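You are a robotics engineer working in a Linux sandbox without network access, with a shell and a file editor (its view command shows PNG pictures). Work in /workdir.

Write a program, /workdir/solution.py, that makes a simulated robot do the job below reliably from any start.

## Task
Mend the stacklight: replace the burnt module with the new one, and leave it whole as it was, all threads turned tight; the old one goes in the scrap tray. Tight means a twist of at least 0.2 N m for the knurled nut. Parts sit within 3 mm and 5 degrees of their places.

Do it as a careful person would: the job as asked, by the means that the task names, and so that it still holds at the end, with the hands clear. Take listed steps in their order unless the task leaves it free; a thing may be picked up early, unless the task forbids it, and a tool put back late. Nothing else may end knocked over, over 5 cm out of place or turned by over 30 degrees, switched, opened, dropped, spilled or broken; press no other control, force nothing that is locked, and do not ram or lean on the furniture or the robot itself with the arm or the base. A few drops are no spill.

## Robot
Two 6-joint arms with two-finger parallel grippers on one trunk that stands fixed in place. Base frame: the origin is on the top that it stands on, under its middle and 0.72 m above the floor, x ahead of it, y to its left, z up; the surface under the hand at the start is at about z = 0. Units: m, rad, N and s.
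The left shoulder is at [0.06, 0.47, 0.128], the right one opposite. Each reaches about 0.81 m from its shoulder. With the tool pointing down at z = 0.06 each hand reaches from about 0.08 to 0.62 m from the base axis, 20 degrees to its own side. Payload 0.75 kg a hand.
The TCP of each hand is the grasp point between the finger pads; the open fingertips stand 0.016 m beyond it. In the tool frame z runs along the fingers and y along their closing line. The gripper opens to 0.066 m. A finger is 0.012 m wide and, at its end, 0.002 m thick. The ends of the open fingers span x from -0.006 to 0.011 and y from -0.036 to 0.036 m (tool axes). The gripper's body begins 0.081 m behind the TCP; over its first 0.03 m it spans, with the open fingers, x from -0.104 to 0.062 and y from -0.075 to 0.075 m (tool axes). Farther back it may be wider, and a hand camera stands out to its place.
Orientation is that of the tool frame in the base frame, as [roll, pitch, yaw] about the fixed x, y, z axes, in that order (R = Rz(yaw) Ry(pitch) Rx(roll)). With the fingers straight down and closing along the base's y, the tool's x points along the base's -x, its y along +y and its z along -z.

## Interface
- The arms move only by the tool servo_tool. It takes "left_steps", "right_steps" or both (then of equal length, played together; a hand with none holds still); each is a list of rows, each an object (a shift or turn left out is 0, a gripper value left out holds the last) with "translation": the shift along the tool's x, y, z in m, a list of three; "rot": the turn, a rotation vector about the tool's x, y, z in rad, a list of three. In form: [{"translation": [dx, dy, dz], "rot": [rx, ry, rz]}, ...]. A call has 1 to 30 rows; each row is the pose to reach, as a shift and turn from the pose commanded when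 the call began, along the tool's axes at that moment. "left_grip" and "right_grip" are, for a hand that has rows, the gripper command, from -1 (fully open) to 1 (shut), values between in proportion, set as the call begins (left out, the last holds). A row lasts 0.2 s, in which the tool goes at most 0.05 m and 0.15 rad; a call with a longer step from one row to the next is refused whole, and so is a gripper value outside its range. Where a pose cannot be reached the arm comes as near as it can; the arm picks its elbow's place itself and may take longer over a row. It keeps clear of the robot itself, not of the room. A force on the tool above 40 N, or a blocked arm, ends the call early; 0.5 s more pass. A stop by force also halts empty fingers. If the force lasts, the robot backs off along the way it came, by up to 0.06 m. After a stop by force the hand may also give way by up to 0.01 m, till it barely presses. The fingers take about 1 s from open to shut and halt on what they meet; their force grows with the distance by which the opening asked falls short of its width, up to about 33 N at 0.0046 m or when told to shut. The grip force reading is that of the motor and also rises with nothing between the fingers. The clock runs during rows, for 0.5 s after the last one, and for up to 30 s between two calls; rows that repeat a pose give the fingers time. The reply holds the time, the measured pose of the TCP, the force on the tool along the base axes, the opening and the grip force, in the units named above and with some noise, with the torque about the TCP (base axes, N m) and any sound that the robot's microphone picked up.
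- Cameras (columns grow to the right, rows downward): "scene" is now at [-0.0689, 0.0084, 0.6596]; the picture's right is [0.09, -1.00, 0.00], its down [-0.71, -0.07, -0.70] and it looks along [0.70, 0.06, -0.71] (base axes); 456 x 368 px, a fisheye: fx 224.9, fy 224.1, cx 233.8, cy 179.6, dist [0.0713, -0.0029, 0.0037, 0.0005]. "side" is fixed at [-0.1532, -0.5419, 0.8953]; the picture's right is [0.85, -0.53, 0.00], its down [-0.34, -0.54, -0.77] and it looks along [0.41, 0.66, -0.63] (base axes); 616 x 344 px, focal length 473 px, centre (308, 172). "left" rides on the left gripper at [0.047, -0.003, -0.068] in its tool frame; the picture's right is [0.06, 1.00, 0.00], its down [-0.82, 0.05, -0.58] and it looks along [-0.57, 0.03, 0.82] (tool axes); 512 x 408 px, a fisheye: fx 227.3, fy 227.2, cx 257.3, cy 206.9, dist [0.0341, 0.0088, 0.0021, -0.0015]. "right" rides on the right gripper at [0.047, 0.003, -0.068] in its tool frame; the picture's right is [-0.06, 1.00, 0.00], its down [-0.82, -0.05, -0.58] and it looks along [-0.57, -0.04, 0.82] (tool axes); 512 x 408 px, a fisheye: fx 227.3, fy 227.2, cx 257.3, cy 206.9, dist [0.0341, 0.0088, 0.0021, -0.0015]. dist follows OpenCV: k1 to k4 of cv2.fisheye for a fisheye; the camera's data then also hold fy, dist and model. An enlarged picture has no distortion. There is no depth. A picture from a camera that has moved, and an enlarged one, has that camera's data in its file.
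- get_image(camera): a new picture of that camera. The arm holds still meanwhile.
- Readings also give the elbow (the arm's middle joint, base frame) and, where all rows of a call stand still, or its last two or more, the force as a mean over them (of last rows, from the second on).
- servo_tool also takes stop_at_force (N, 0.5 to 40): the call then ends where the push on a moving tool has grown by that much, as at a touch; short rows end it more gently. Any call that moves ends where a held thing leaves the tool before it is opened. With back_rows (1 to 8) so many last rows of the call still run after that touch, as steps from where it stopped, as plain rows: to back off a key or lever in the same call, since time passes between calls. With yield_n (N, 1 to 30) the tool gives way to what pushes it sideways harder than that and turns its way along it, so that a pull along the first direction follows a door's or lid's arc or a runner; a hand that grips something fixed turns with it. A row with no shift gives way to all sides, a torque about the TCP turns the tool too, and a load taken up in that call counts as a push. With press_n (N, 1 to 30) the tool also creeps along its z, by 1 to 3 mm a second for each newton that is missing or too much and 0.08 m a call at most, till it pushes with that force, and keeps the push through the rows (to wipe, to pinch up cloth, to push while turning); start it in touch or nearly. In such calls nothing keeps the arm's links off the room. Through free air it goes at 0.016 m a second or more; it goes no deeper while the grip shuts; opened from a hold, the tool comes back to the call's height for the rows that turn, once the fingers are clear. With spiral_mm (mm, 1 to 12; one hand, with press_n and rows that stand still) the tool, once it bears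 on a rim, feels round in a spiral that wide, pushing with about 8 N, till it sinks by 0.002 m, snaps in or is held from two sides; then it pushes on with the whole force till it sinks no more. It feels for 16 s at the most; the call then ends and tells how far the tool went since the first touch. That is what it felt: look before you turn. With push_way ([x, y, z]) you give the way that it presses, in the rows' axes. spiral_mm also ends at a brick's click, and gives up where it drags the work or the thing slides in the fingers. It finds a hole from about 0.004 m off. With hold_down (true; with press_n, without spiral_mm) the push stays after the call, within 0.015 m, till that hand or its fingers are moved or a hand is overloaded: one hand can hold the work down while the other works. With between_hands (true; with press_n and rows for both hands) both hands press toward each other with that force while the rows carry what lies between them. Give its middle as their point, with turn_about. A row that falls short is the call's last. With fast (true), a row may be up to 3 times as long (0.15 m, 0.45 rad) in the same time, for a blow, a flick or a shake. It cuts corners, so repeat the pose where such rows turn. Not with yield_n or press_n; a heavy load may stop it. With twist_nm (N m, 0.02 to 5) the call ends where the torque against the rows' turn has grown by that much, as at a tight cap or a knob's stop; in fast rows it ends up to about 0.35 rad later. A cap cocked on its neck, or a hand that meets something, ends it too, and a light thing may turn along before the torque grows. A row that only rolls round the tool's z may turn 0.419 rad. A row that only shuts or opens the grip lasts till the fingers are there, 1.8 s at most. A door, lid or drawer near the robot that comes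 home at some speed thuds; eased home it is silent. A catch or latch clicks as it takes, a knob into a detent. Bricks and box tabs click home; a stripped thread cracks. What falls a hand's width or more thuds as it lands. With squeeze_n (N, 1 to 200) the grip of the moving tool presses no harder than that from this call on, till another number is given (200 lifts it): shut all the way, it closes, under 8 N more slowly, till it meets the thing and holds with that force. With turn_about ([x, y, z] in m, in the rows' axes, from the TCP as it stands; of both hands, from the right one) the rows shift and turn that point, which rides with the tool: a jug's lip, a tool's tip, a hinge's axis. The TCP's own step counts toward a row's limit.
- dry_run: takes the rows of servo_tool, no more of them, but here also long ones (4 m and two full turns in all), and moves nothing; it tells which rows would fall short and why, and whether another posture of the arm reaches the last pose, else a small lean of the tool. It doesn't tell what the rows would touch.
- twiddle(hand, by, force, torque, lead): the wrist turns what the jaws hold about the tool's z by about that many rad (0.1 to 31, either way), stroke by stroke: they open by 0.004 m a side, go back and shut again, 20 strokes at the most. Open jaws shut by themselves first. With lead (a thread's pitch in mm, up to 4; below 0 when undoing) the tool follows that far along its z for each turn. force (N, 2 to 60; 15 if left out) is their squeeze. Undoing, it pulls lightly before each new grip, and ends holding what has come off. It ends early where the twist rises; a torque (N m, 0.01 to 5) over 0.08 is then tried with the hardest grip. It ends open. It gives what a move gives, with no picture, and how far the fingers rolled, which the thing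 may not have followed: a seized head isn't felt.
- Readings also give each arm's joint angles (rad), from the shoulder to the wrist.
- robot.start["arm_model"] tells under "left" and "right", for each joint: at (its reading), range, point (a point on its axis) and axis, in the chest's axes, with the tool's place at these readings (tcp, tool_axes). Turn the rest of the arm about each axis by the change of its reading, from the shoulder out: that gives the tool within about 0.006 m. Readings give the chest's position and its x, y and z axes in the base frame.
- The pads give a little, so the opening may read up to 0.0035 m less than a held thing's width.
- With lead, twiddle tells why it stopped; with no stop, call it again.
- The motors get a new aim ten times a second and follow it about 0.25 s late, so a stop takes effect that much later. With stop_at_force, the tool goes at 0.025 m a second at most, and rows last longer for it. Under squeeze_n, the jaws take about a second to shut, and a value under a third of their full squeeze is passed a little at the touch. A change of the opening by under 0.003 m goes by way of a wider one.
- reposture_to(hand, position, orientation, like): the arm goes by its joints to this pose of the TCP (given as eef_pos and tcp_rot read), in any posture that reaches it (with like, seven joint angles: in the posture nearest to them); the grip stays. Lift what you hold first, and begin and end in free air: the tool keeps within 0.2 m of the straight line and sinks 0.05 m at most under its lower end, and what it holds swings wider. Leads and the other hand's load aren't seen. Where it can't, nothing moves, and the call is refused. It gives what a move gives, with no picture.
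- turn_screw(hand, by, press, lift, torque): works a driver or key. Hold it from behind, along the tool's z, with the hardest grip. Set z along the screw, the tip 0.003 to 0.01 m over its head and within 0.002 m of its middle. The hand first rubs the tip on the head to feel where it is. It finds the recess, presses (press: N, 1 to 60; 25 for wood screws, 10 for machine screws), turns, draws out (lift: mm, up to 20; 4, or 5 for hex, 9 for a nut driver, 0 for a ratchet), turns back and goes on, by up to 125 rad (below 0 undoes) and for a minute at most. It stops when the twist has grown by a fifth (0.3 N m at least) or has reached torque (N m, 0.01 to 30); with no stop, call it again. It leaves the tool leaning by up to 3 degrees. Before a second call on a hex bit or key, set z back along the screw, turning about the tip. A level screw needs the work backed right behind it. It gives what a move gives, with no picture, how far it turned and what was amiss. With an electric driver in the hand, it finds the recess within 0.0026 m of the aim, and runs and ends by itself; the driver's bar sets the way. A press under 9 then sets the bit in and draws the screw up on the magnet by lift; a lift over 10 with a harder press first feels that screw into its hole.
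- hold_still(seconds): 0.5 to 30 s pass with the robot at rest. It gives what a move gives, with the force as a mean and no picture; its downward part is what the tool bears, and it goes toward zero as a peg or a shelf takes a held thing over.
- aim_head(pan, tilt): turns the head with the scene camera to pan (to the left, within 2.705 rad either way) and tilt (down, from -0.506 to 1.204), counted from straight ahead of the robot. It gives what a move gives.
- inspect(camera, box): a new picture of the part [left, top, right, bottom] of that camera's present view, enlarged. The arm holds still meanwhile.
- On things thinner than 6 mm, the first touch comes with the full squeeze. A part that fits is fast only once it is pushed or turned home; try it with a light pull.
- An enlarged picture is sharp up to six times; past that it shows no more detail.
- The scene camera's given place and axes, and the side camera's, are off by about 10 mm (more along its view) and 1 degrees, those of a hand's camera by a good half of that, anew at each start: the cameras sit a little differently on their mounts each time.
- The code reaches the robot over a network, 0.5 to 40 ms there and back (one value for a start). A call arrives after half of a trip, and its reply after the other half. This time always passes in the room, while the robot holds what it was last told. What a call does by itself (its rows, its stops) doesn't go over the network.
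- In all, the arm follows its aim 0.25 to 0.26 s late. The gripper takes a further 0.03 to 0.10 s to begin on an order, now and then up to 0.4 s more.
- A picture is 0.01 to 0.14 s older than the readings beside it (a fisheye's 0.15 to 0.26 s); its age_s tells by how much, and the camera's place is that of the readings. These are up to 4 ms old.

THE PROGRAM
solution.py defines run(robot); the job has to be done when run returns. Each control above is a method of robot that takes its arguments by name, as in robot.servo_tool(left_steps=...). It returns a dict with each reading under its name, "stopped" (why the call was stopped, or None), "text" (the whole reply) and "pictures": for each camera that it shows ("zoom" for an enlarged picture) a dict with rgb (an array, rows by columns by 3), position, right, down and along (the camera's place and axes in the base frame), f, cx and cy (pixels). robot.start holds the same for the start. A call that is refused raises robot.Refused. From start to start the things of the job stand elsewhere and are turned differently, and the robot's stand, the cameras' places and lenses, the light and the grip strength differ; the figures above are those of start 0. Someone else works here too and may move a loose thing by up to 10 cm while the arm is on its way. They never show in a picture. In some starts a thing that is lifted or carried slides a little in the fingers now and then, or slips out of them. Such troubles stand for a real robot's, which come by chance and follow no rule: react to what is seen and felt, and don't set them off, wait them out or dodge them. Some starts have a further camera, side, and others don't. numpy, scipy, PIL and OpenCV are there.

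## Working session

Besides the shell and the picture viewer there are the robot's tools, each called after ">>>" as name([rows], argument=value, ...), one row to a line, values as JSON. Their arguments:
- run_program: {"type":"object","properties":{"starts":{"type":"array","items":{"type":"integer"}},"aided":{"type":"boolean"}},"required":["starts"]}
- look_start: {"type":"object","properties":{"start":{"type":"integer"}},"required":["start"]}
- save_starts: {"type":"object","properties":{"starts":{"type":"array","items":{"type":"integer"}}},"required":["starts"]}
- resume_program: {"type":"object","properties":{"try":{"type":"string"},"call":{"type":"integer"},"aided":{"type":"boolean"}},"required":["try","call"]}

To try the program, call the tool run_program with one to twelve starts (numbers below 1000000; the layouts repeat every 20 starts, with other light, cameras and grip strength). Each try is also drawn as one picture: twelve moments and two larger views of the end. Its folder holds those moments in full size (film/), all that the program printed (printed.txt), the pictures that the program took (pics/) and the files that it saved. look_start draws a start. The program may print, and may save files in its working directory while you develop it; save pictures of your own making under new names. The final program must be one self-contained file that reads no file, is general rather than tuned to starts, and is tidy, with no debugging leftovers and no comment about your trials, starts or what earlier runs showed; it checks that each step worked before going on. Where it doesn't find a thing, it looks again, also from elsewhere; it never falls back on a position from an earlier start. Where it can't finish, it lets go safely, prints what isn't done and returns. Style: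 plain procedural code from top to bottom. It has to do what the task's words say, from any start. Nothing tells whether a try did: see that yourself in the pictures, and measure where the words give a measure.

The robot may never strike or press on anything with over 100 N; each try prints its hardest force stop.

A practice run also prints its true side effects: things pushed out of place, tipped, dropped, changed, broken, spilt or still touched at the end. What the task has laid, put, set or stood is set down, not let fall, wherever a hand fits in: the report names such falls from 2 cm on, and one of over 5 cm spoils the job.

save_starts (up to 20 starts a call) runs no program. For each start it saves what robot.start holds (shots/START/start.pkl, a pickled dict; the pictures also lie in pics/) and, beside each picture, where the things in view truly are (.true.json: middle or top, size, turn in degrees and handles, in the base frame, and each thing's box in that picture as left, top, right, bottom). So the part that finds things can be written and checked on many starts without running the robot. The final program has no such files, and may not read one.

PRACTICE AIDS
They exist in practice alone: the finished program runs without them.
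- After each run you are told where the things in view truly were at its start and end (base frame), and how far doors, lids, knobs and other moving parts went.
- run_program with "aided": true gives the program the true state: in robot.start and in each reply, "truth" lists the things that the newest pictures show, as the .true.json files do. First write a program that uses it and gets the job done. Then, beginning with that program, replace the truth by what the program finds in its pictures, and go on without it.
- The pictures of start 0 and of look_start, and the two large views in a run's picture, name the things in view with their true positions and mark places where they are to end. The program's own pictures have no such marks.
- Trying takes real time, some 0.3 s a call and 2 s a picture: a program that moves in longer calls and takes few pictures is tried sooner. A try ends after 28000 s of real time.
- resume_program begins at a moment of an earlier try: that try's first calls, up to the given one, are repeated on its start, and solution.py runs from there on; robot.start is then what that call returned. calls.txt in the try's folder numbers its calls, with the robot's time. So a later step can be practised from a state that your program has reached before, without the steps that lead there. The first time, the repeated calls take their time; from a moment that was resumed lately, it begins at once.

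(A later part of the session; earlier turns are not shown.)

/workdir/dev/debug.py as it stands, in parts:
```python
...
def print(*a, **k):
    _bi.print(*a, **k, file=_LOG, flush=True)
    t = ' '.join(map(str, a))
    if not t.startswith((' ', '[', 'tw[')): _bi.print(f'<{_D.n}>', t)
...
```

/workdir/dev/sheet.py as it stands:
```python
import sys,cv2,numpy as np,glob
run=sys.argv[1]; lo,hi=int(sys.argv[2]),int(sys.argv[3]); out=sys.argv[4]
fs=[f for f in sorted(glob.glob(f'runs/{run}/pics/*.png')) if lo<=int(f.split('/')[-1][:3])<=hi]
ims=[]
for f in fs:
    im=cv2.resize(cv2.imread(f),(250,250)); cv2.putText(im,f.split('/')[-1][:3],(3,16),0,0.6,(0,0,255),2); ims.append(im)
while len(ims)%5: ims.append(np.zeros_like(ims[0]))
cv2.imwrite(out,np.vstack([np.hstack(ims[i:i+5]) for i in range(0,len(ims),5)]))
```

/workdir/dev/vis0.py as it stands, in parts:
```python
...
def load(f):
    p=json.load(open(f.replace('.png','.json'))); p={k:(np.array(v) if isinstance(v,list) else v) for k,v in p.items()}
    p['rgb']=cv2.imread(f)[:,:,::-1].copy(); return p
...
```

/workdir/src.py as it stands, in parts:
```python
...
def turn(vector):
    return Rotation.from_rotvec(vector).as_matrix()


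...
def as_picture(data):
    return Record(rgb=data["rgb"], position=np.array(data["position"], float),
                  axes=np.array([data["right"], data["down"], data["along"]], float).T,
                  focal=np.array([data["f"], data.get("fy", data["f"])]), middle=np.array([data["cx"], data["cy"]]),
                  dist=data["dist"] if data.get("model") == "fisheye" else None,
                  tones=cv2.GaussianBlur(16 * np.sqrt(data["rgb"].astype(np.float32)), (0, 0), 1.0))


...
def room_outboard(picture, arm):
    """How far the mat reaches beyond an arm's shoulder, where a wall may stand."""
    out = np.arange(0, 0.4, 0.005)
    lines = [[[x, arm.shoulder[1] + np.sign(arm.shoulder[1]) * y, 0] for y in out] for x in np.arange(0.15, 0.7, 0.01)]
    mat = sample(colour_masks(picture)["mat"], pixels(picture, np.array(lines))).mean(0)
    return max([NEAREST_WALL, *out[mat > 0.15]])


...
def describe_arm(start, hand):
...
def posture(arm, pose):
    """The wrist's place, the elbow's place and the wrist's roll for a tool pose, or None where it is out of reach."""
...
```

View /tmp/a.png

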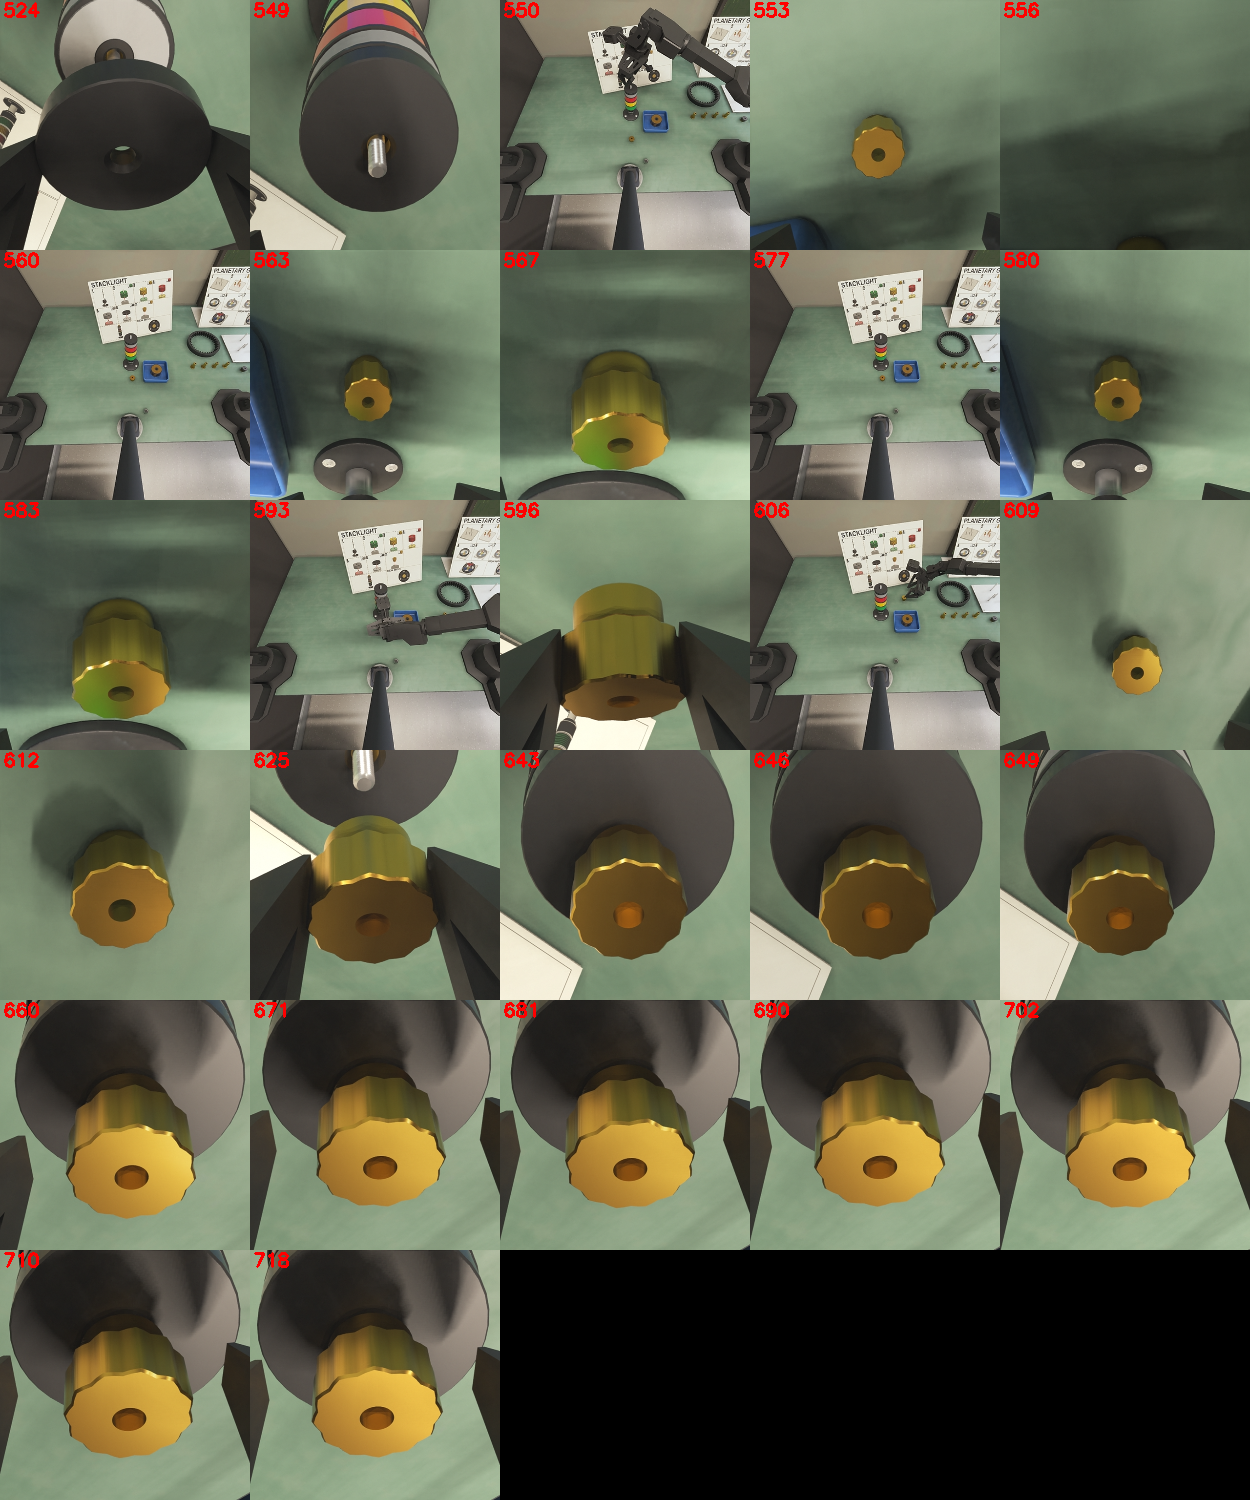

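View /tmp/b.png

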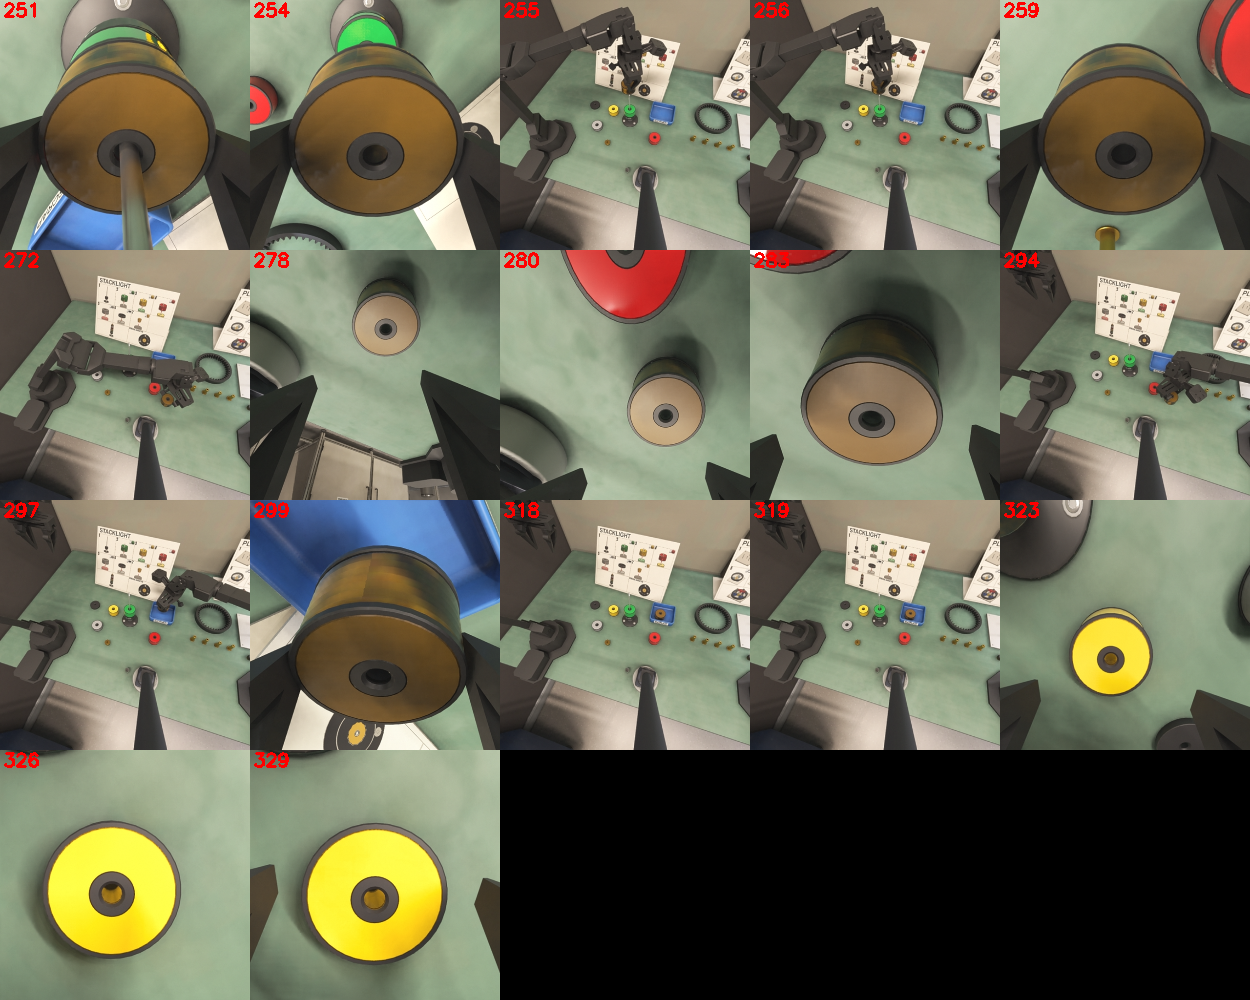

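```bash
cd /workdir && python3 dev/sheet.py 046_start11229 313 395 /tmp/a.png; cat mk.sh; cat dev/lg.sh; sed -n 1,80p dev/debug.py
```

```text
#!/bin/sh
cd /workdir; cat src.py dev/debug.py > solution.py; python3 -c "import solution"
#!/bin/sh
# lg.sh run from to : compact log between call numbers
python3 - "$@" <<'P'
import sys,re
run,a,b=sys.argv[1],int(sys.argv[2]),int(sys.argv[3]); n=0
for l in open(f'/workdir/runs/{run}/log.txt'):
    m=re.match(r'\s*\[(\d+)',l)
    if m: n=int(m.group(1))
    if a<=n<=b:
        l=re.sub(r'tw\[[^\]]*\] ','',l); l=re.sub(r' tilt=\[[^\]]*\]| hand=\[[^\]]*\]| yaw \S+','',l); l=re.sub(r'\s+',' ',l).replace('[ ','[').replace(' ]',']'); print(l.strip()[:170])
P


# ================= development wrapper (not part of the final program)
import pickle as _pk, time as _time, traceback as _tb
np.set_printoptions(precision=4, suppress=True, linewidth=200)
_D = Record(job=None, fits=[], n=0, truth={}, moves=[], last=None, all=[])
import builtins as _bi
_LOG = open('log.txt', 'w')
def print(*a, **k):
    _bi.print(*a, **k, file=_LOG, flush=True)
    t = ' '.join(map(str, a))
    if not t.startswith((' ', '[', 'tw[')): _bi.print(f'<{_D.n}>', t)
_NAMES = {'nut': 'knurled nut', 'cover': 'stacklight cover', 'buzzer': 'buzzer module'}
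def _t():
    return round(_D.job.reading['t'], 1) if _D.job else 0
class _Rob:
    def __init__(s, r): s.r = r; s.start = r.start; s.Refused = r.Refused
    def __getattr__(s, n):
        f = getattr(s.r, n)
        def g(**k):
            _D.n += 1
            r = f(**k)
            for t in r.get('truth', []) or []:
                _D.truth[t['name']] = t
            if n == 'servo_tool':
                h = 'left' if 'left_steps' in k else 'right'
                extra = [l for l in r['text'].split('\n') if l and not l.startswith(('left_', 'right_', 'chest', 'head', 't:', 'stop', 'left joints', 'right joints'))]
                if r['stopped'] or extra: print(f'   [{_D.n}] t={r["t"]} STOP', r['stopped'], extra)
                _D.moves.append((_D.n, r['t'], h, len(k[h + '_steps']), k[h + '_steps'][-1], k.get(h + '_grip'), r[h + '_eef_pos'], r[h + '_tcp_rot'], r[h + '_force'], r[h + '_torque'], r[h + '_grip_width'], r[h + '_joint angles'], r[h + '_grasp_force']))
            return r
        return g
_fit0 = fit_outline
def fit_outline(picture, outline, *a):
    out = _fit0(picture, outline, *a)
    (c, R), q = out
    _D.last = (picture, c, R, q, pixels(picture, c + outline((picture.position - c) @ R)[0] @ R.T))
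    _D.all.append(_D.last)
    return out
def _keep(tag, extra):
    picture, c, R, q, uv = _D.last
    d = {k: v for k, v in vars(picture).items() if k not in ('tones', 'rgb')}
    _D.fits.append(dict(n=_D.n, tag=tag, png=cv2.imencode('.png', picture.rgb)[1], pic=d, c=c, R=R, q=q, uv=uv, **extra))
_look0 = look_at
def look_at(job, arm, part, guesses, span, tilt, **k):
    _D.all = []
    r = _look0(job, arm, part, guesses, span, tilt, **k); guess = guesses[0]; more_rings = ()
    _D.last = next((x for x in _D.all if r and x[1] is r[0]), _D.all[0])
    if len(_D.all) > 1: print('   attitudes', [round(x[3], 2) for x in _D.all], 'axis', _D.last[2][:, 2].round(2))
    picture, c, R, q, uv = _D.last
    t = _D.truth.get(_NAMES.get(part.name, part.name)); s = ''
    if t and 'centre' in t:
        s = f"true {t['centre']} yaw {t['yaw']} tilt {t['tilt']} err {((c - t['centre'] - R[:, 2] * part.height / 2) * 1e3).round(1)}"
    p, A = picture.tool
    print(f'   [{_D.n}] look {part.name} q={q:.2f}{'' if r else ' REJECT'} d={((c - guess[0]) * 1e3).round(1)} tilt={np.degrees(R[:2, 2]).round(1)} hand={((c - p) @ A * 1e3).round(1)} {s}')
    _keep(part.name, dict(guess=guess, span=span, tilt=tilt, more=more_rings, truth=t, held=arm.held is not None))
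    return r
_up0 = measure_upright
def measure_upright(job, arm):
    r = _up0(job, arm); print('   upright', r is not None and np.degrees(r[:2, 2]).round(2), round(_D.last[3], 2)); _keep('flange', {}); return r
_cal0 = calibrate_camera
def calibrate_camera(job, arm):
    if arm.camera_error is not None: return
    _cal0(job, arm); print('   camera', arm.name, (arm.camera_error * 1e3).round(1), round(_D.last[3], 2)); _keep('fingers', {})
_lower0 = lower
def lower(job, arm, point, goal, axis, *a, **k):
    n = _D.n; f0 = upthrust(job, arm); r = _lower0(job, arm, point, goal, axis, *a, **k); p, A = tool_pose(job, arm)
    print(f'   [{n + 1}-{_D.n}] lower f0={f0} lead={r * 1e3:.1f} off={((p + A @ point - goal) * 1e3).round(1)} F={job.reading[arm.name + "_force"]}')
    return r
def _wrap(name):
    f = globals()[name]
    def g(job, *a, **k):
        _D.job = job
        print(f'[{_D.n}] t={_t()} {name}', *[x.name for x in a if hasattr(x, 'name')], *[x for x in a if isinstance(x, str)])
        r = f(job, *a, **k)
        if name in ('choose_worker',): print('   ->', r[0].name, np.degrees(r[1:]))
        if name in ('stroke_span', 'nut_comes_off'): print('   ->', r)
        if name == 'find_stacklight': print('   -> scene_error', job.scene_error, 'nut', job.nut_home)
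        return r
    globals()[name] = g
for _n in ('find_stacklight', 'choose_worker', 'unscrew', 'stroke_span', 'nut_comes_off', 'take_off', 'park', 'scrap', 'pick_up', 'thread_on', 'screw_tight', 'regain_footing', 'feel_down', 'tip_over', 'move_fallen', 'put_down'):
```

View /tmp/a.png

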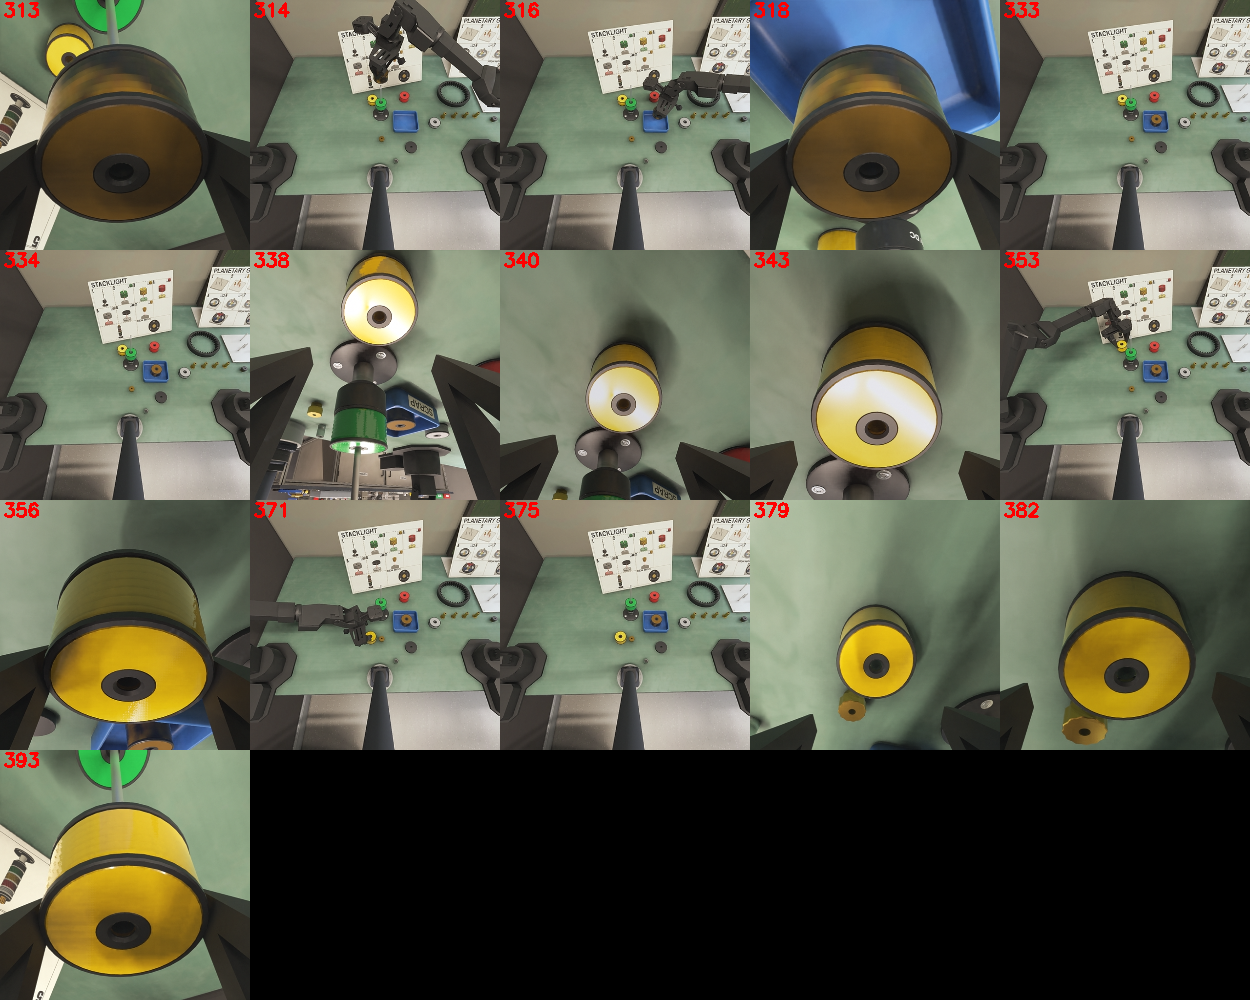

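```bash
cd /workdir && ./mk.sh && echo built
```

```text
built
```

>>> run_program(starts=[11229,8166], aided=true)

```text
start 11229: the program ran to its end; ended at 926 s after 705 calls; force stops 0; side effects: none; picture: runs/047_start11229/film.png
truly, at the start (base frame, m): green module middle [0.316, -0.01, 0.086], turned -90.0 degrees; new module middle [0.394, 0.034, 0.016], turned 146.0 degrees; red module middle [0.316, -0.01, 0.15], turned -90.0 degrees; buzzer module middle [0.316, -0.01, 0.177], turned -90.0 degrees; stacklight cover middle [0.316, -0.01, 0.193], turned -90.0 degrees; knurled nut middle [0.316, -0.01, 0.21], turned -90.0 degrees; burnt module middle [0.316, -0.01, 0.118], turned -90.0 degrees; scrap tray top [0.258, -0.129, 0.004], turned 88.0 degrees; flanged bush middle [0.291, -0.498, 0.018], turned -90.0 degrees; flanged bush middle [0.291, -0.442, 0.018], turned -90.0 degrees; flanged bush middle [0.291, -0.386, 0.018], turned -90.0 degrees; thumb nut middle [0.266, -0.58, 0.011], turned -90.0 degrees; flanged bush middle [0.291, -0.33, 0.018], turned -90.0 degrees; ring gear middle [0.436, -0.42, 0.012], turned -90.0 degrees
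truly, at the end (base frame, m): green module middle [0.316, -0.01, 0.086], turned -92.0 degrees; new module middle [0.316, -0.01, 0.118], turned -118.0 degrees; red module middle [0.316, -0.011, 0.15], turned -112.0 degrees; buzzer module middle [0.316, -0.01, 0.177], turned -153.0 degrees; stacklight cover middle [0.317, -0.01, 0.193], turned 51.0 degrees; knurled nut middle [0.316, -0.01, 0.21], turned -122.0 degrees; burnt module middle [0.264, -0.13, 0.02], turned -93.0 degrees; scrap tray top [0.258, -0.129, 0.004], turned 88.0 degrees; flanged bush middle [0.291, -0.498, 0.018], turned -90.0 degrees; flanged bush middle [0.291, -0.442, 0.018], turned -90.0 degrees; flanged bush middle [0.291, -0.386, 0.018], turned -90.0 degrees; thumb nut middle [0.266, -0.58, 0.011], turned -90.0 degrees; ring gear middle [0.436, -0.42, 0.012], turned -90.0 degrees; flanged bush middle [0.291, -0.33, 0.018], turned -90.0 degrees
<333> Setback: the left arm was stopped on its way.
<703> The stacklight is mended. Its nut is turned to 0.38 N m.
<705> END t 925.5 calls 705

start 8166: the program ran to its end; ended at 767 s after 631 calls; force stops 0; side effects: none; picture: runs/047_start8166/film.png
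truly, at the start (base frame, m): green module middle [0.266, 0.14, 0.086], turned -90.0 degrees; new module middle [0.289, 0.237, 0.016], turned 167.0 degrees; red module middle [0.266, 0.14, 0.15], turned -90.0 degrees; buzzer module middle [0.266, 0.14, 0.177], turned -90.0 degrees; stacklight cover middle [0.266, 0.14, 0.193], turned -90.0 degrees; knurled nut middle [0.266, 0.14, 0.21], turned -90.0 degrees; burnt module middle [0.266, 0.14, 0.118], turned -90.0 degrees; scrap tray top [0.341, -0.015, 0.004], turned -90.0 degrees; thumb nut middle [0.216, -0.43, 0.011], turned -90.0 degrees; flanged bush middle [0.241, -0.348, 0.018], turned -90.0 degrees; flanged bush middle [0.241, -0.292, 0.018], turned -90.0 degrees; stacklight leaflet middle [0.53, 0.2, 0.133], turned -96.0 degrees; ring gear middle [0.386, -0.27, 0.012], turned -90.0 degrees; gear set leaflet middle [0.615, -0.49, 0.133], turned -90.0 degrees; flanged bush middle [0.241, -0.236, 0.018], turned -90.0 degrees; flanged bush middle [0.241, -0.18, 0.018], turned -90.0 degrees
truly, at the end (base frame, m): green module middle [0.266, 0.14, 0.086], turned -90.0 degrees; new module middle [0.267, 0.14, 0.118], turned 29.0 degrees; red module middle [0.265, 0.139, 0.15], turned -91.0 degrees; buzzer module middle [0.266, 0.139, 0.177], turned -89.0 degrees; stacklight cover middle [0.266, 0.139, 0.193], turned -89.0 degrees; knurled nut middle [0.266, 0.14, 0.21], turned 73.0 degrees; burnt module middle [0.33, -0.017, 0.02], turned 137.0 degrees; scrap tray top [0.341, -0.015, 0.004], turned -90.0 degrees; thumb nut middle [0.216, -0.43, 0.011], turned -90.0 degrees; flanged bush middle [0.241, -0.348, 0.018], turned -90.0 degrees; flanged bush middle [0.241, -0.292, 0.018], turned -90.0 degrees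; ring gear middle [0.386, -0.27, 0.012], turned -90.0 degrees; flanged bush middle [0.241, -0.236, 0.018], turned -90.0 degrees; gear set leaflet middle [0.615, -0.49, 0.133], turned -90.0 degrees; stacklight leaflet middle [0.53, 0.2, 0.133], turned -96.0 degrees; flanged bush middle [0.241, -0.18, 0.018], turned -90.0 degrees
<629> The stacklight is mended. Its nut is turned to 0.36 N m.
<631> END t 766.6 calls 631
```

```bash
cd /workdir && cp src.py solution.py && grep -n "STOP\|Setback" runs/047_start11229/log.txt | grep -v "twist\|stretched" | cut -c1-330 | head -20; echo; awk '/scrap/{f=1} f{print} /pick_up new/{if(f)exit}' runs/047_start8166/log.txt | cut -c1-230 | tail -22
```

```text
90:   [333] t=455.1 STOP stopped in row 12 (left hand): the arm was blocked; the commanded pose is now the measured one ['the left upper arm leant on something, up to 34 N']
91:Setback: the left arm was stopped on its way.
93:   [334] t=457.4 STOP None ['the left upper arm leant on something, up to 11 N']
162:tw[-1.17:0.13] tw[-1.09:-0.01]    [692] t=909.4 STOP stopped in row 13 (right hand): the torque grew by the amount asked; the commanded pose is now the measured one []

[220] t=256.6 scrap left burnt module
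[221] t=256.6 park left burnt module
   [225] look burnt module q=0.94 d=[ 0.2 -2.  -0.6] tilt=[3.  1.7] hand=[3.6 0.  3. ] true [0.15, -0.069, 0.071] yaw -110.0 tilt 1 err [-6.7 -2.7  2.4]
   [227-233] lower f0=4.3 lead=3.2 off=[ 1.   0.1 22.4] F=[0.3, -5.9, 11.8]
[235] t=271.8 pick_up burnt module
   camera right [-9.9 -6.3  1.5] 1.0
   attitudes [0.16, 0.16] axis [-0.01 -0.    1.  ]
   [242] look burnt module q=0.16 REJECT d=[-29.6   5.6   9.6] tilt=[-0.7 -0.2] hand=[ 23.  -27.8  51.7] true [0.065, -0.081, 0.016] yaw -111.0 tilt 0 err [48.6  8.7  9.6]
   [248] look burnt module q=0.99 d=[16.  -7.6 -7. ] tilt=[-1.4  2.2] hand=[-19.8  10.1  65.1] true [0.065, -0.081, 0.016] yaw -111.0 tilt 0 err [ 10.4 -14.2  -7. ]
   [251] look burnt module q=0.94 d=[-3.4  1.8  0.5] tilt=[-1.4  2.4] hand=[-5.7 -5.3 27.7] true [0.065, -0.081, 0.016] yaw -111.0 tilt 0 err [  6.9 -12.5  -6.5]
   [252-258] lower f0=4.9 lead=0.0 off=[-1.1 -0.2 -1.3] F=[0.1, -0.4, 3.5]
[260] t=318.5 scrap right burnt module
   [266] look burnt module q=0.96 d=[1.8 0.9 0.5] tilt=[-0.1  0.7] hand=[ 4.6 -0.   3.4] true [0.328, -0.017, 0.092] yaw 136.0 tilt 3 err [ 6.9 -6.2 -1.6]
   [268-276] lower f0=3.2 lead=3.6 off=[ 1.4 -0.2 20. ] F=[-2.3, -5.0, 9.4]
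[282] t=350.9 pick_up new module
```

```bash
cd /workdir && cmp src.py solution.py && sed -n 76,100p runs/047_start11229/log.txt | cut -c1-250; cat dev/moves.py; python3 dev/moves.py runs/047_start11229 326 340; grep -l "leant" runs/*/log.txt | head -20; grep -h "leant" runs/*/log.txt | cut -c1-220 | head -30
```

```text
   [273] look burnt module q=0.86 d=[ 1.7  2.3 -2.6] tilt=[ 2.3 -1.5] hand=[-1.4 -0.   8.6] true [0.316, -0.011, 0.118] yaw -94.0 tilt 0 err [ 0.5 -0.2  2.6]
   [276] look burnt module q=0.94 d=[ 0.6 -0.1  0.2] tilt=[ 2.3 -2. ] hand=[-1.2 -0.1  8.1] true [0.317, -0.011, 0.267] yaw -95.0 tilt 1 err [ 0.2 -2.4  2.8]
[276] t=389.7 scrap right burnt module
   [281] look burnt module q=0.94 d=[ 0.5  0.  -0.9] tilt=[ 3.2 -0.5] hand=[-1.2 -0.   8.1] true [0.26, -0.132, 0.088] yaw -93.0 tilt 1 err [-1.4 -0.   1.8]
   [283-292] lower f0=4.0 lead=5.4 off=[ 3.4  1.8 22.1] F=[1.2, -1.3, 11.9]
[296] t=410.0 pick_up new module
   camera left [ 5.4 -1.4 -3.5] 1.0
   [302] look new module q=0.97 d=[-0.7 -7.   4.2] tilt=[1.8 0.1] hand=[15.9  6.3 58.5] true [0.394, 0.034, 0.016] yaw 146.0 tilt 0 err [-0.2  0.9  4.2]
   [305] look new module q=0.93 d=[ 1.1  0.1 -0. ] tilt=[2.2 0.1] hand=[10.9 -2.7 28.7] true [0.394, 0.034, 0.016] yaw 146.0 tilt 0 err [0.8 1.  4.2]
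   [306-312] lower f0=4.4 lead=0.0 off=[-0.2  0.2 -0.7] F=[-0.7, 0.8, 3.7]
[314] t=431.9 park left new module
   [318] look new module q=0.87 d=[0.8 0.8 0.9] tilt=[-0.5 -1.6] hand=[1.1 0.2 4.7] true [0.188, 0.06, 0.07] yaw -146.0 tilt 3 err [ 3.5  6.3 -0.7]
   [320-329] lower f0=3.5 lead=4.8 off=[ 0.7 -2.1 19.8] F=[0.1, 0.4, 11.0]
[331] t=450.7 pick_up new module
   [333] t=455.1 STOP stopped in row 12 (left hand): the arm was blocked; the commanded pose is now the measured one ['the left upper arm leant on something, up to 34 N']
Setback: the left arm was stopped on its way.
[333] t=455.1 regain_footing new module
   [334] t=457.4 STOP None ['the left upper arm leant on something, up to 11 N']
[335] t=458.2 pick_up new module
   [339] look new module q=0.92 d=[ 0.7 -3.9  2.7] tilt=[ 2.8 -0.7] hand=[14.3 -5.8 64.6] true [0.183, 0.055, 0.016] yaw -146.0 tilt 0 err [-4.1 -1.7  2.8]
   [342] look new module q=0.92 d=[ 2.1 -0.3 -0.3] tilt=[ 2.7 -0.6] hand=[ 4.5 -4.4 27.9] true [0.183, 0.055, 0.016] yaw -146.0 tilt 0 err [-1.9 -2.1  2.5]
   [343-348] lower f0=3.8 lead=0.0 off=[ 0.6 -1.1 -0.3] F=[0.0, -2.4, 2.7]
[350] t=477.5 thread_on new module
   [353] look new module q=0.90 d=[1.3 2.  1.7] tilt=[ 3.  -0.8] hand=[-1.5 -0.1  3.8] true [0.315, -0.012, 0.257] yaw -119.0 tilt 0 err [ 0.2 -1.6  2.7]
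   [355-358] lower f0=6.8 lead=0.0 off=[-0.7 -0.3 -0.4] F=[10.6, 17.2, 6.6]
import pickle,sys,numpy as np
from scipy.spatial.transform import Rotation as Rot
np.set_printoptions(precision=1,suppress=True,linewidth=200)
fits,moves=pickle.load(open(sys.argv[1]+'/dbg.pkl','rb')); a,b=int(sys.argv[2]),int(sys.argv[3]); last={}
for n,t,h,k,row,g,p,r,F,T,w,q,*gf in moves:
    R=Rot.from_euler('xyz',r).as_matrix(); p=np.array(p)
    if a<=n<=b and h in last:
        p0,R0=last[h]; print(n,f'{t:.1f}',h[0],k,'cmd',R0@row['translation']*1e3,'got',(p-p0)*1e3,'p',p*1e3,'F',np.array(F),'Tz %.2f'%(np.array(T)@R[:,2]),'q6',q[6],'w',w,*gf,'' if g is None else f'grip {g:.1f}')
    last[h]=p,R
326 446.0 l 1 cmd [ 0.2  0.2 -3. ] got [ 0.6  0.9 -3.6] p [187.3  64.7  41.5] F [-0.5 -1.9  4.6] Tz -0.02 q6 0.068 w 0.0523 32.9 
327 446.8 l 1 cmd [-0. -0. -3.] got [ 0.1  0.1 -3.8] p [187.4  64.8  37.7] F [ 1.3 -1.6  4.6] Tz -0.06 q6 0.068 w 0.0523 32.8 
328 447.5 l 1 cmd [-0.1 -0.1 -3. ] got [ 0.1 -1.  -0.7] p [187.5  63.8  37. ] F [ 0.  -0.9  8.3] Tz -0.05 q6 0.07 w 0.0523 33.3 
329 448.3 l 1 cmd [-0.1  0.3 -3. ] got [ 0.3 -1.  -0.5] p [187.8  62.8  36.5] F [ 0.1  0.4 11. ] Tz -0.08 q6 0.077 w 0.0523 32.8 
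330 449.0 l 1 cmd [-0.1  0.   4.8] got [-1.4  2.8 -4. ] p [186.4  65.6  32.5] F [-0.7 -2.1 -1.2] Tz 0.05 q6 0.059 w 0.0662 0.0 grip -1.0
331 450.7 l 6 cmd [-0.5 -0.7 70. ] got [-0.6  2.7 60.4] p [185.8  68.3  92.9] F [ 0.4 -0.6 -8.1] Tz 0.06 q6 0.037 w 0.0662 0.1 
333 455.1 l 18 cmd [115.6 399.4 236.1] got [ 65.2 214.2 122.6] p [251.  282.5 215.5] F [3.3 0.9 5.3] Tz 0.02 q6 0.197 w 0.0662 0.1 
334 457.4 l 9 cmd [ 49.  187.5 114.5] got [ 48.1 181.9 110.6] p [299.1 464.4 326.1] F [-5.9  0.2 -8.6] Tz 0.03 q6 -0.003 w 0.0662 0.0 
335 458.2 r 1 cmd [0. 0. 0.] got [ 0.9 -0.6  1.4] p [ 299.5 -472.4  326.9] F [-0.5 -0.4 -0.5] Tz -0.02 q6 -0.021 w 0.066 0.0 
337 465.3 r 25 cmd [-123.5  529.9 -221.5] got [-122.6  528.3 -225.1] p [176.9  55.9 101.8] F [0.8 2.1 2.1] Tz 0.04 q6 0.885 w 0.066 0.0 
340 468.3 r 3 cmd [  2.3  -2.7 -39.8] got [  0.9  -1.1 -38.4] p [177.8  54.8  63.4] F [0.2 1.2 3.9] Tz 0.00 q6 0.909 w 0.066 0.1 
runs/028_start9/log.txt
runs/047_start11229/log.txt
   [416] t=610.6 STOP stopped in row 18 (left hand): the arm was blocked (upper arm on something outside); the commanded pose is now the measured one ['the left upper arm leant on something, up to 37 N', 'hardest press o
   [333] t=455.1 STOP stopped in row 12 (left hand): the arm was blocked; the commanded pose is now the measured one ['the left upper arm leant on something, up to 34 N']
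   [334] t=457.4 STOP None ['the left upper arm leant on something, up to 11 N']
```

View /workdir/runs/047_start11229/film.png

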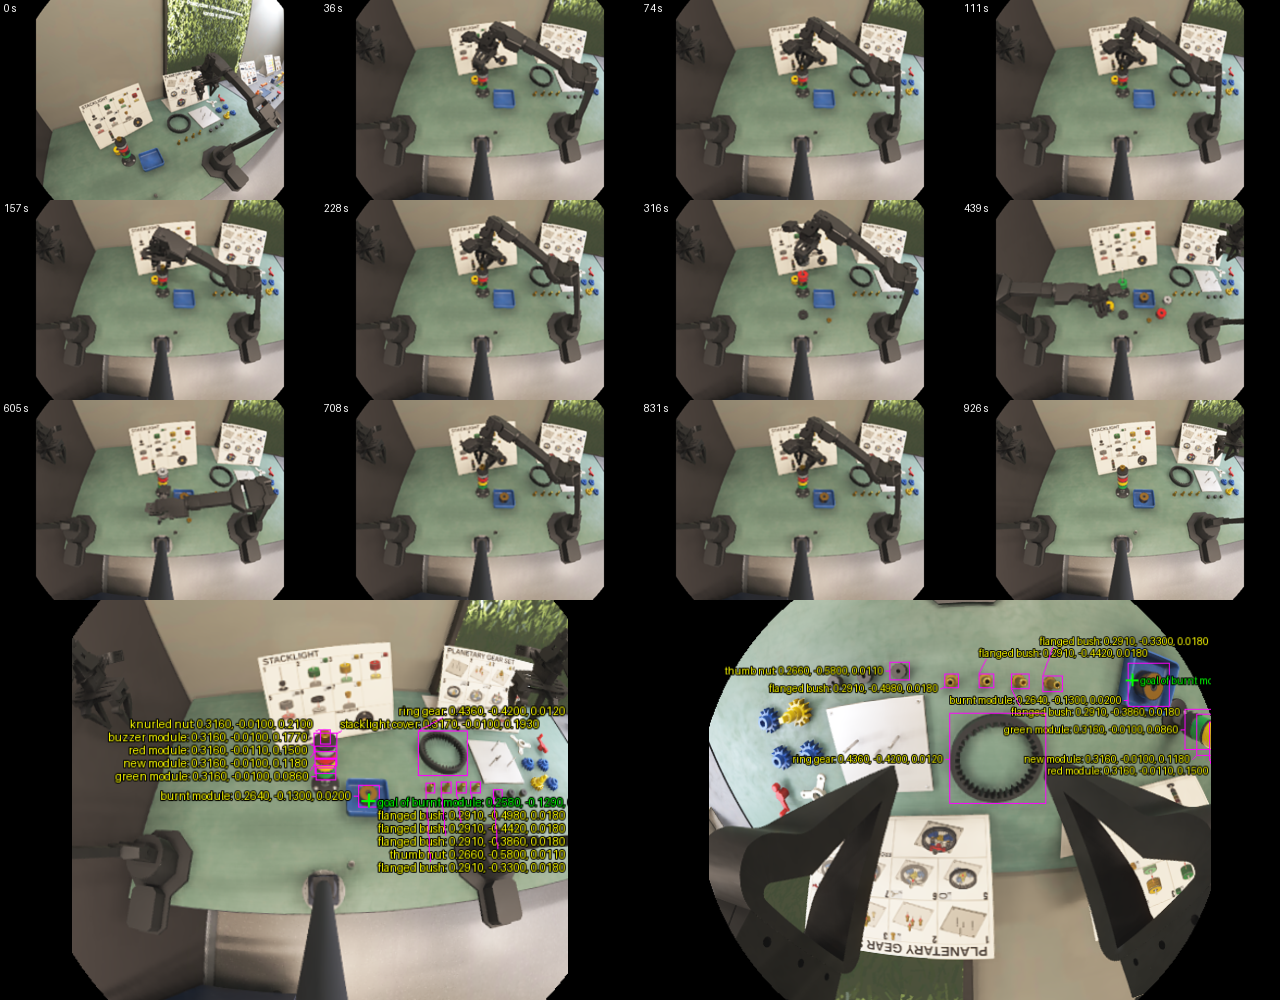

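```bash
cd /workdir && cat dev/load.py | head -30; python3 - <<'EOF'
import pickle,sys,numpy as np
sys.path.insert(0,'/workdir')
import src as S
from scipy.spatial.transform import Rotation as Rot
np.set_printoptions(precision=3,suppress=True,linewidth=200)
st=pickle.load(open('shots/9/start.pkl','rb'))
m=st['arm_model']['left']
for k in m: print(k,np.array(m[k]).round(3).tolist())
arm=S.describe_arm(st,'left'); arm.outboard=1
print(arm.shoulder,arm.upper,arm.fore,arm.length)
for run,ns in (('047_start11229',(331,333,334)),('028_start9',(414,415,416,417))):
    fits,moves=pickle.load(open(f'runs/{run}/dbg.pkl','rb'))
    for mv in moves:
        n,t,h,k,row,g,p,r,F,T,w,q=mv[:12]
        if n in ns:
            pose=(np.array(p),Rot.from_euler('xyz',r).as_matrix())
            j=S.posture(arm,pose)
            print(run,n,h,np.array(p),np.array(r),'q',q,j and (j.elbow,j.wrist))
EOF
grep -n "outboard\|scene_error" runs/047_start11229/log.txt | head; sed -n 80,130p dev/debug.py
```

```text
import sys; sys.path.insert(0,'/workdir')
import json,glob,pickle,os,cv2,numpy as np
import src
from src import Record
def pic(path):
    d=json.load(open(path[:-4]+'.json')); d['rgb']=cv2.imread(path)[...,::-1].copy(); return src.as_picture(d)
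def fitpic(f):
    rgb=cv2.imdecode(f['png'],1); p=Record(**f['pic']); p.rgb=rgb; p.tones=cv2.GaussianBlur(16*np.sqrt(rgb.astype(np.float32)),(0,0),1.0); return p
def fits(run): return pickle.load(open(run+'/dbg.pkl','rb'))[0]
at [0.002, -0.281, 0.0, 1.397, -0.002, 2.038, 0.002]
range [[-3.054, 3.054], [-1.815, 1.222], [0.0, 0.0], [0.035, 3.107], [-3.054, 3.054], [-1.833, 2.199], [-3.054, 3.054]]
point [[0.06, 0.47, -0.048], [0.06, 0.47, 0.0], [0.06, 0.47, 0.0], [0.034, 0.47, 0.305], [0.214, 0.47, 0.392], [0.304, 0.47, 0.436], [0.302, 0.47, 0.332]]
axis [[0.0, 0.0, -1.0], [0.002, 1.0, 0.0], [0.0, 0.0, 0.0], [0.002, 1.0, 0.0], [-0.899, 0.002, -0.439], [0.001, 1.0, 0.001], [0.014, -0.001, 1.0]]
13:   -> scene_error [-0.0013 -0.0086  0.    ] nut [ 0.3157 -0.0116  0.2235]
for _n in ('find_stacklight', 'choose_worker', 'unscrew', 'stroke_span', 'nut_comes_off', 'take_off', 'park', 'scrap', 'pick_up', 'thread_on', 'screw_tight', 'regain_footing', 'feel_down', 'tip_over', 'move_fallen', 'put_down'):
    if _n in globals(): _wrap(_n)
_tw0 = wrist_twist
def wrist_twist(job):
    r = _tw0(job); print(f'tw[{job.reading[job.worker.name + "_joint angles"][6]:.2f}:{r:.2f}]', end=' '); return r
_run0 = run
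def run(robot):
    try:
        _run0(_Rob(robot))
    except Exception:
        print(_tb.format_exc()[-1500:])
    finally:
        if _D.job: _D.job.robot = None; _D.job.reading = dict(_D.job.reading); _pk.dump(_D.job, open('job.pkl', 'wb'))
        _pk.dump((_D.fits, _D.moves), open('dbg.pkl', 'wb'))
        print('END t', _t(), 'calls', _D.n)Traceback (most recent call last):
  File "<stdin>", line 8, in <module>
numpy._core._exceptions._UFuncOutputCastingError: Cannot cast ufunc 'multiply' output from dtype('float64') to dtype('bool') with casting rule 'same_kind'
```

```bash
cd /workdir && python3 - <<'EOF'
import pickle,sys,numpy as np,glob,json,cv2
sys.path.insert(0,'/workdir')
import src as S
st=pickle.load(open('shots/9/start.pkl','rb'))
arms={h:S.describe_arm(st,h) for h in S.HANDS}
for f in sorted(glob.glob('runs/04[4-7]_*/pics/004_scene.png')):
    d=json.load(open(f[:-3]+'json')); d['rgb']=cv2.imread(f)[...,::-1].copy()
    p=S.as_picture(d); s=int(f.split('start')[1].split('/')[0])
    print(s%20,s,[round(S.room_outboard(p,a),3) for a in arms.values()],end=' | ')
EOF
ls shots/9/pics; cat shots/9/pics/000_scene.true.json | head -c 300
```

```text
1 101 [np.float64(0.35), np.float64(0.395)] | 2 102 [np.float64(0.25), np.float64(0.395)] | 4 104 [np.float64(0.24), np.float64(0.205)] | 5 105 [np.float64(0.365), np.float64(0.375)] | 6 106 [np.float64(0.28), np.float64(0.395)] | 7 107 [np.float64(0.275), np.float64(0.395)] | 8 108 [np.float64(0.365), np.float64(0.25)] | 11 111 [np.float64(0.26), np.float64(0.395)] | 15 115 [np.float64(0.295), np.float64(0.395)] | 16 116 [np.float64(0.25), np.float64(0.325)] | 17 117 [np.float64(0.27), np.float64(0.395)] | 18 118 [np.float64(0.26), np.float64(0.395)] | 19 119 [np.float64(0.295), np.float64(0.395)] | 8 10208 [np.float64(0.315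), np.float64(0.395)] | 9 11229 [np.float64(0.13), np.float64(0.395)] | 0 2040 [np.float64(0.24), np.float64(0.31)] | 1 3061 [np.float64(0.34), np.float64(0.395)] | 2 4082 [np.float64(0.245), np.float64(0.395)] | 3 5103 [np.float64(0.28), np.float64(0.395)] | 5 7145 [np.float64(0.35), np.float64(0.355)] | 6 8166 [np.float64(0.225), np.float64(0.395)] | 7 9187 [np.float64(0.265), np.float64(0.38)] | 9 11229 [np.float64(0.13), np.float64(0.395)] | 6 8166 [np.float64(0.225), np.float64(0.395)] | 000_left.json
000_left.png
000_left.true.json
000_right.json
000_right.png
000_right.true.json
000_scene.json
000_scene.png
000_scene.true.json
000_side.json
000_side.png
000_side.true.json
{"time_s": 0.0, "things": [{"name": "green module", "centre": [0.316, -0.01, 0.086], "size": [0.054, 0.054, 0.032], "yaw": -90.0, "tilt": 0, "foot_top_z": [0.07, 0.102], "box": [120, 243, 139, 261]}, {"name": "new module", "centre": [0.394, 0.034, 0.016], "size": [0.054, 0.054, 0.032], "yaw": 146.0,
```

```bash
cd /workdir && python3 - <<'EOF'
import pickle,sys,numpy as np
sys.path.insert(0,'/workdir')
import src as S
from scipy.spatial.transform import Rotation as Rot
np.set_printoptions(precision=3,suppress=True,linewidth=200)
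st=pickle.load(open('shots/9/start.pkl','rb'))
m=st['arm_model']['left']; print(list(m))
arm=S.describe_arm(st,'left'); arm.outboard=1
print(arm.shoulder,arm.upper,arm.fore,arm.length)
def fk(q):
    pts=np.array(m['point']+[m['tcp']],float); ax=np.array(m['axis'],float)
    for i in range(7):
        R=S.turn(ax[i]*(q[i]-m['at'][i]))
        pts[i+1:]=pts[i]+(pts[i+1:]-pts[i])@R.T; ax[i+1:]=ax[i+1:]@R.T
    return pts+st['chest position']
for run,ns in (('047_start11229',(331,333,334)),('028_start9',(414,415,416,417))):
    fits,moves=pickle.load(open(f'runs/{run}/dbg.pkl','rb'))
    for mv in moves:
        n,t,h,k,row,g,p,r,F,T,w,q=mv[:12]
        if n in ns and h=='left':
            pose=(np.array(p),Rot.from_euler('xyz',r).as_matrix())
            j=S.posture(arm,pose)
            print(run,n,np.array(p),np.array(r),'q',q,'\n   model',j and (j.elbow,j.wrist),'fk',fk(q)[[3,5,7]].round(3).tolist())
EOF
python3 - <<'EOF'
import cv2,glob,numpy as np
a=cv2.imread('/workdir/runs/047_start11229/pics/004_scene.png'); b=cv2.imread(sorted(glob.glob('/workdir/runs/047_start11229/film/*'))[7]); c=cv2.imread('/workdir/shots/9/pics/000_side.png'); d=cv2.imread('/workdir/shots/9/pics/000_left.png')
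f=lambda i:cv2.resize(i,(700,int(700*i.shape[0]/i.shape[1])))
L=np.vstack([f(a),f(c)]); R=np.vstack([f(b),f(d)]); h=min(len(L),len(R))
cv2.imwrite('/tmp/a.png',np.hstack([L[:h],R[:h]]))
EOF
```

```text
['at', 'range', 'point', 'axis', 'slides', 'tcp', 'tool_axes']
[0.06  0.47  0.128] 0.3058984472010278 0.3000051332894156 0.19971714998967918
047_start11229 331 [0.186 0.068 0.093] [3.112 0.393 1.86 ] q [1.281, 0.075, 0.0, 2.0, -0.049, 0.674, 0.037] 
   model (array([0.083, 0.391, 0.423]), array([0.158, 0.14 , 0.277])) fk [[0.083, 0.392, 0.423], [0.158, 0.14, 0.278], [0.186, 0.068, 0.093]]
047_start11229 333 [0.251 0.282 0.215] [-3.098  0.162  2.578] q [0.768, -0.41, 0.0, 2.028, 0.01, 1.356, 0.197] 
   model (array([0.013, 0.515, 0.427]), array([0.228, 0.307, 0.412])) fk [[0.013, 0.515, 0.427], [0.229, 0.307, 0.413], [0.252, 0.282, 0.216]]
047_start11229 334 [0.299 0.464 0.326] [-3.135 -0.014  3.119] q [0.017, -0.337, 0.0, 1.585, 0.007, 1.906, -0.003] 
   model (array([0.017, 0.471, 0.431]), array([0.302, 0.466, 0.526])) fk [[0.017, 0.471, 0.431], [0.302, 0.466, 0.526], [0.299, 0.465, 0.326]]
028_start9 414 [ 0.162 -0.004  0.09 ] [-3.058 -0.428  1.252] q [1.408, 0.857, 0.0, 0.742, -0.127, 1.962, -0.489] 
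   model (array([0.103, 0.208, 0.28 ]), array([ 0.151, -0.088,  0.272])) fk [[0.103, 0.208, 0.279], [0.152, -0.088, 0.271], [0.162, -0.004, 0.09]]
028_start9 416 [0.242 0.266 0.215] [-3.138  0.176  2.332] q [0.843, -0.398, 0.0, 2.019, -0.003, 1.344, 0.033] 
   model (array([0.019, 0.516, 0.428]), array([0.219, 0.292, 0.412])) fk [[0.019, 0.516, 0.428], [0.218, 0.292, 0.413], [0.242, 0.266, 0.216]]
```

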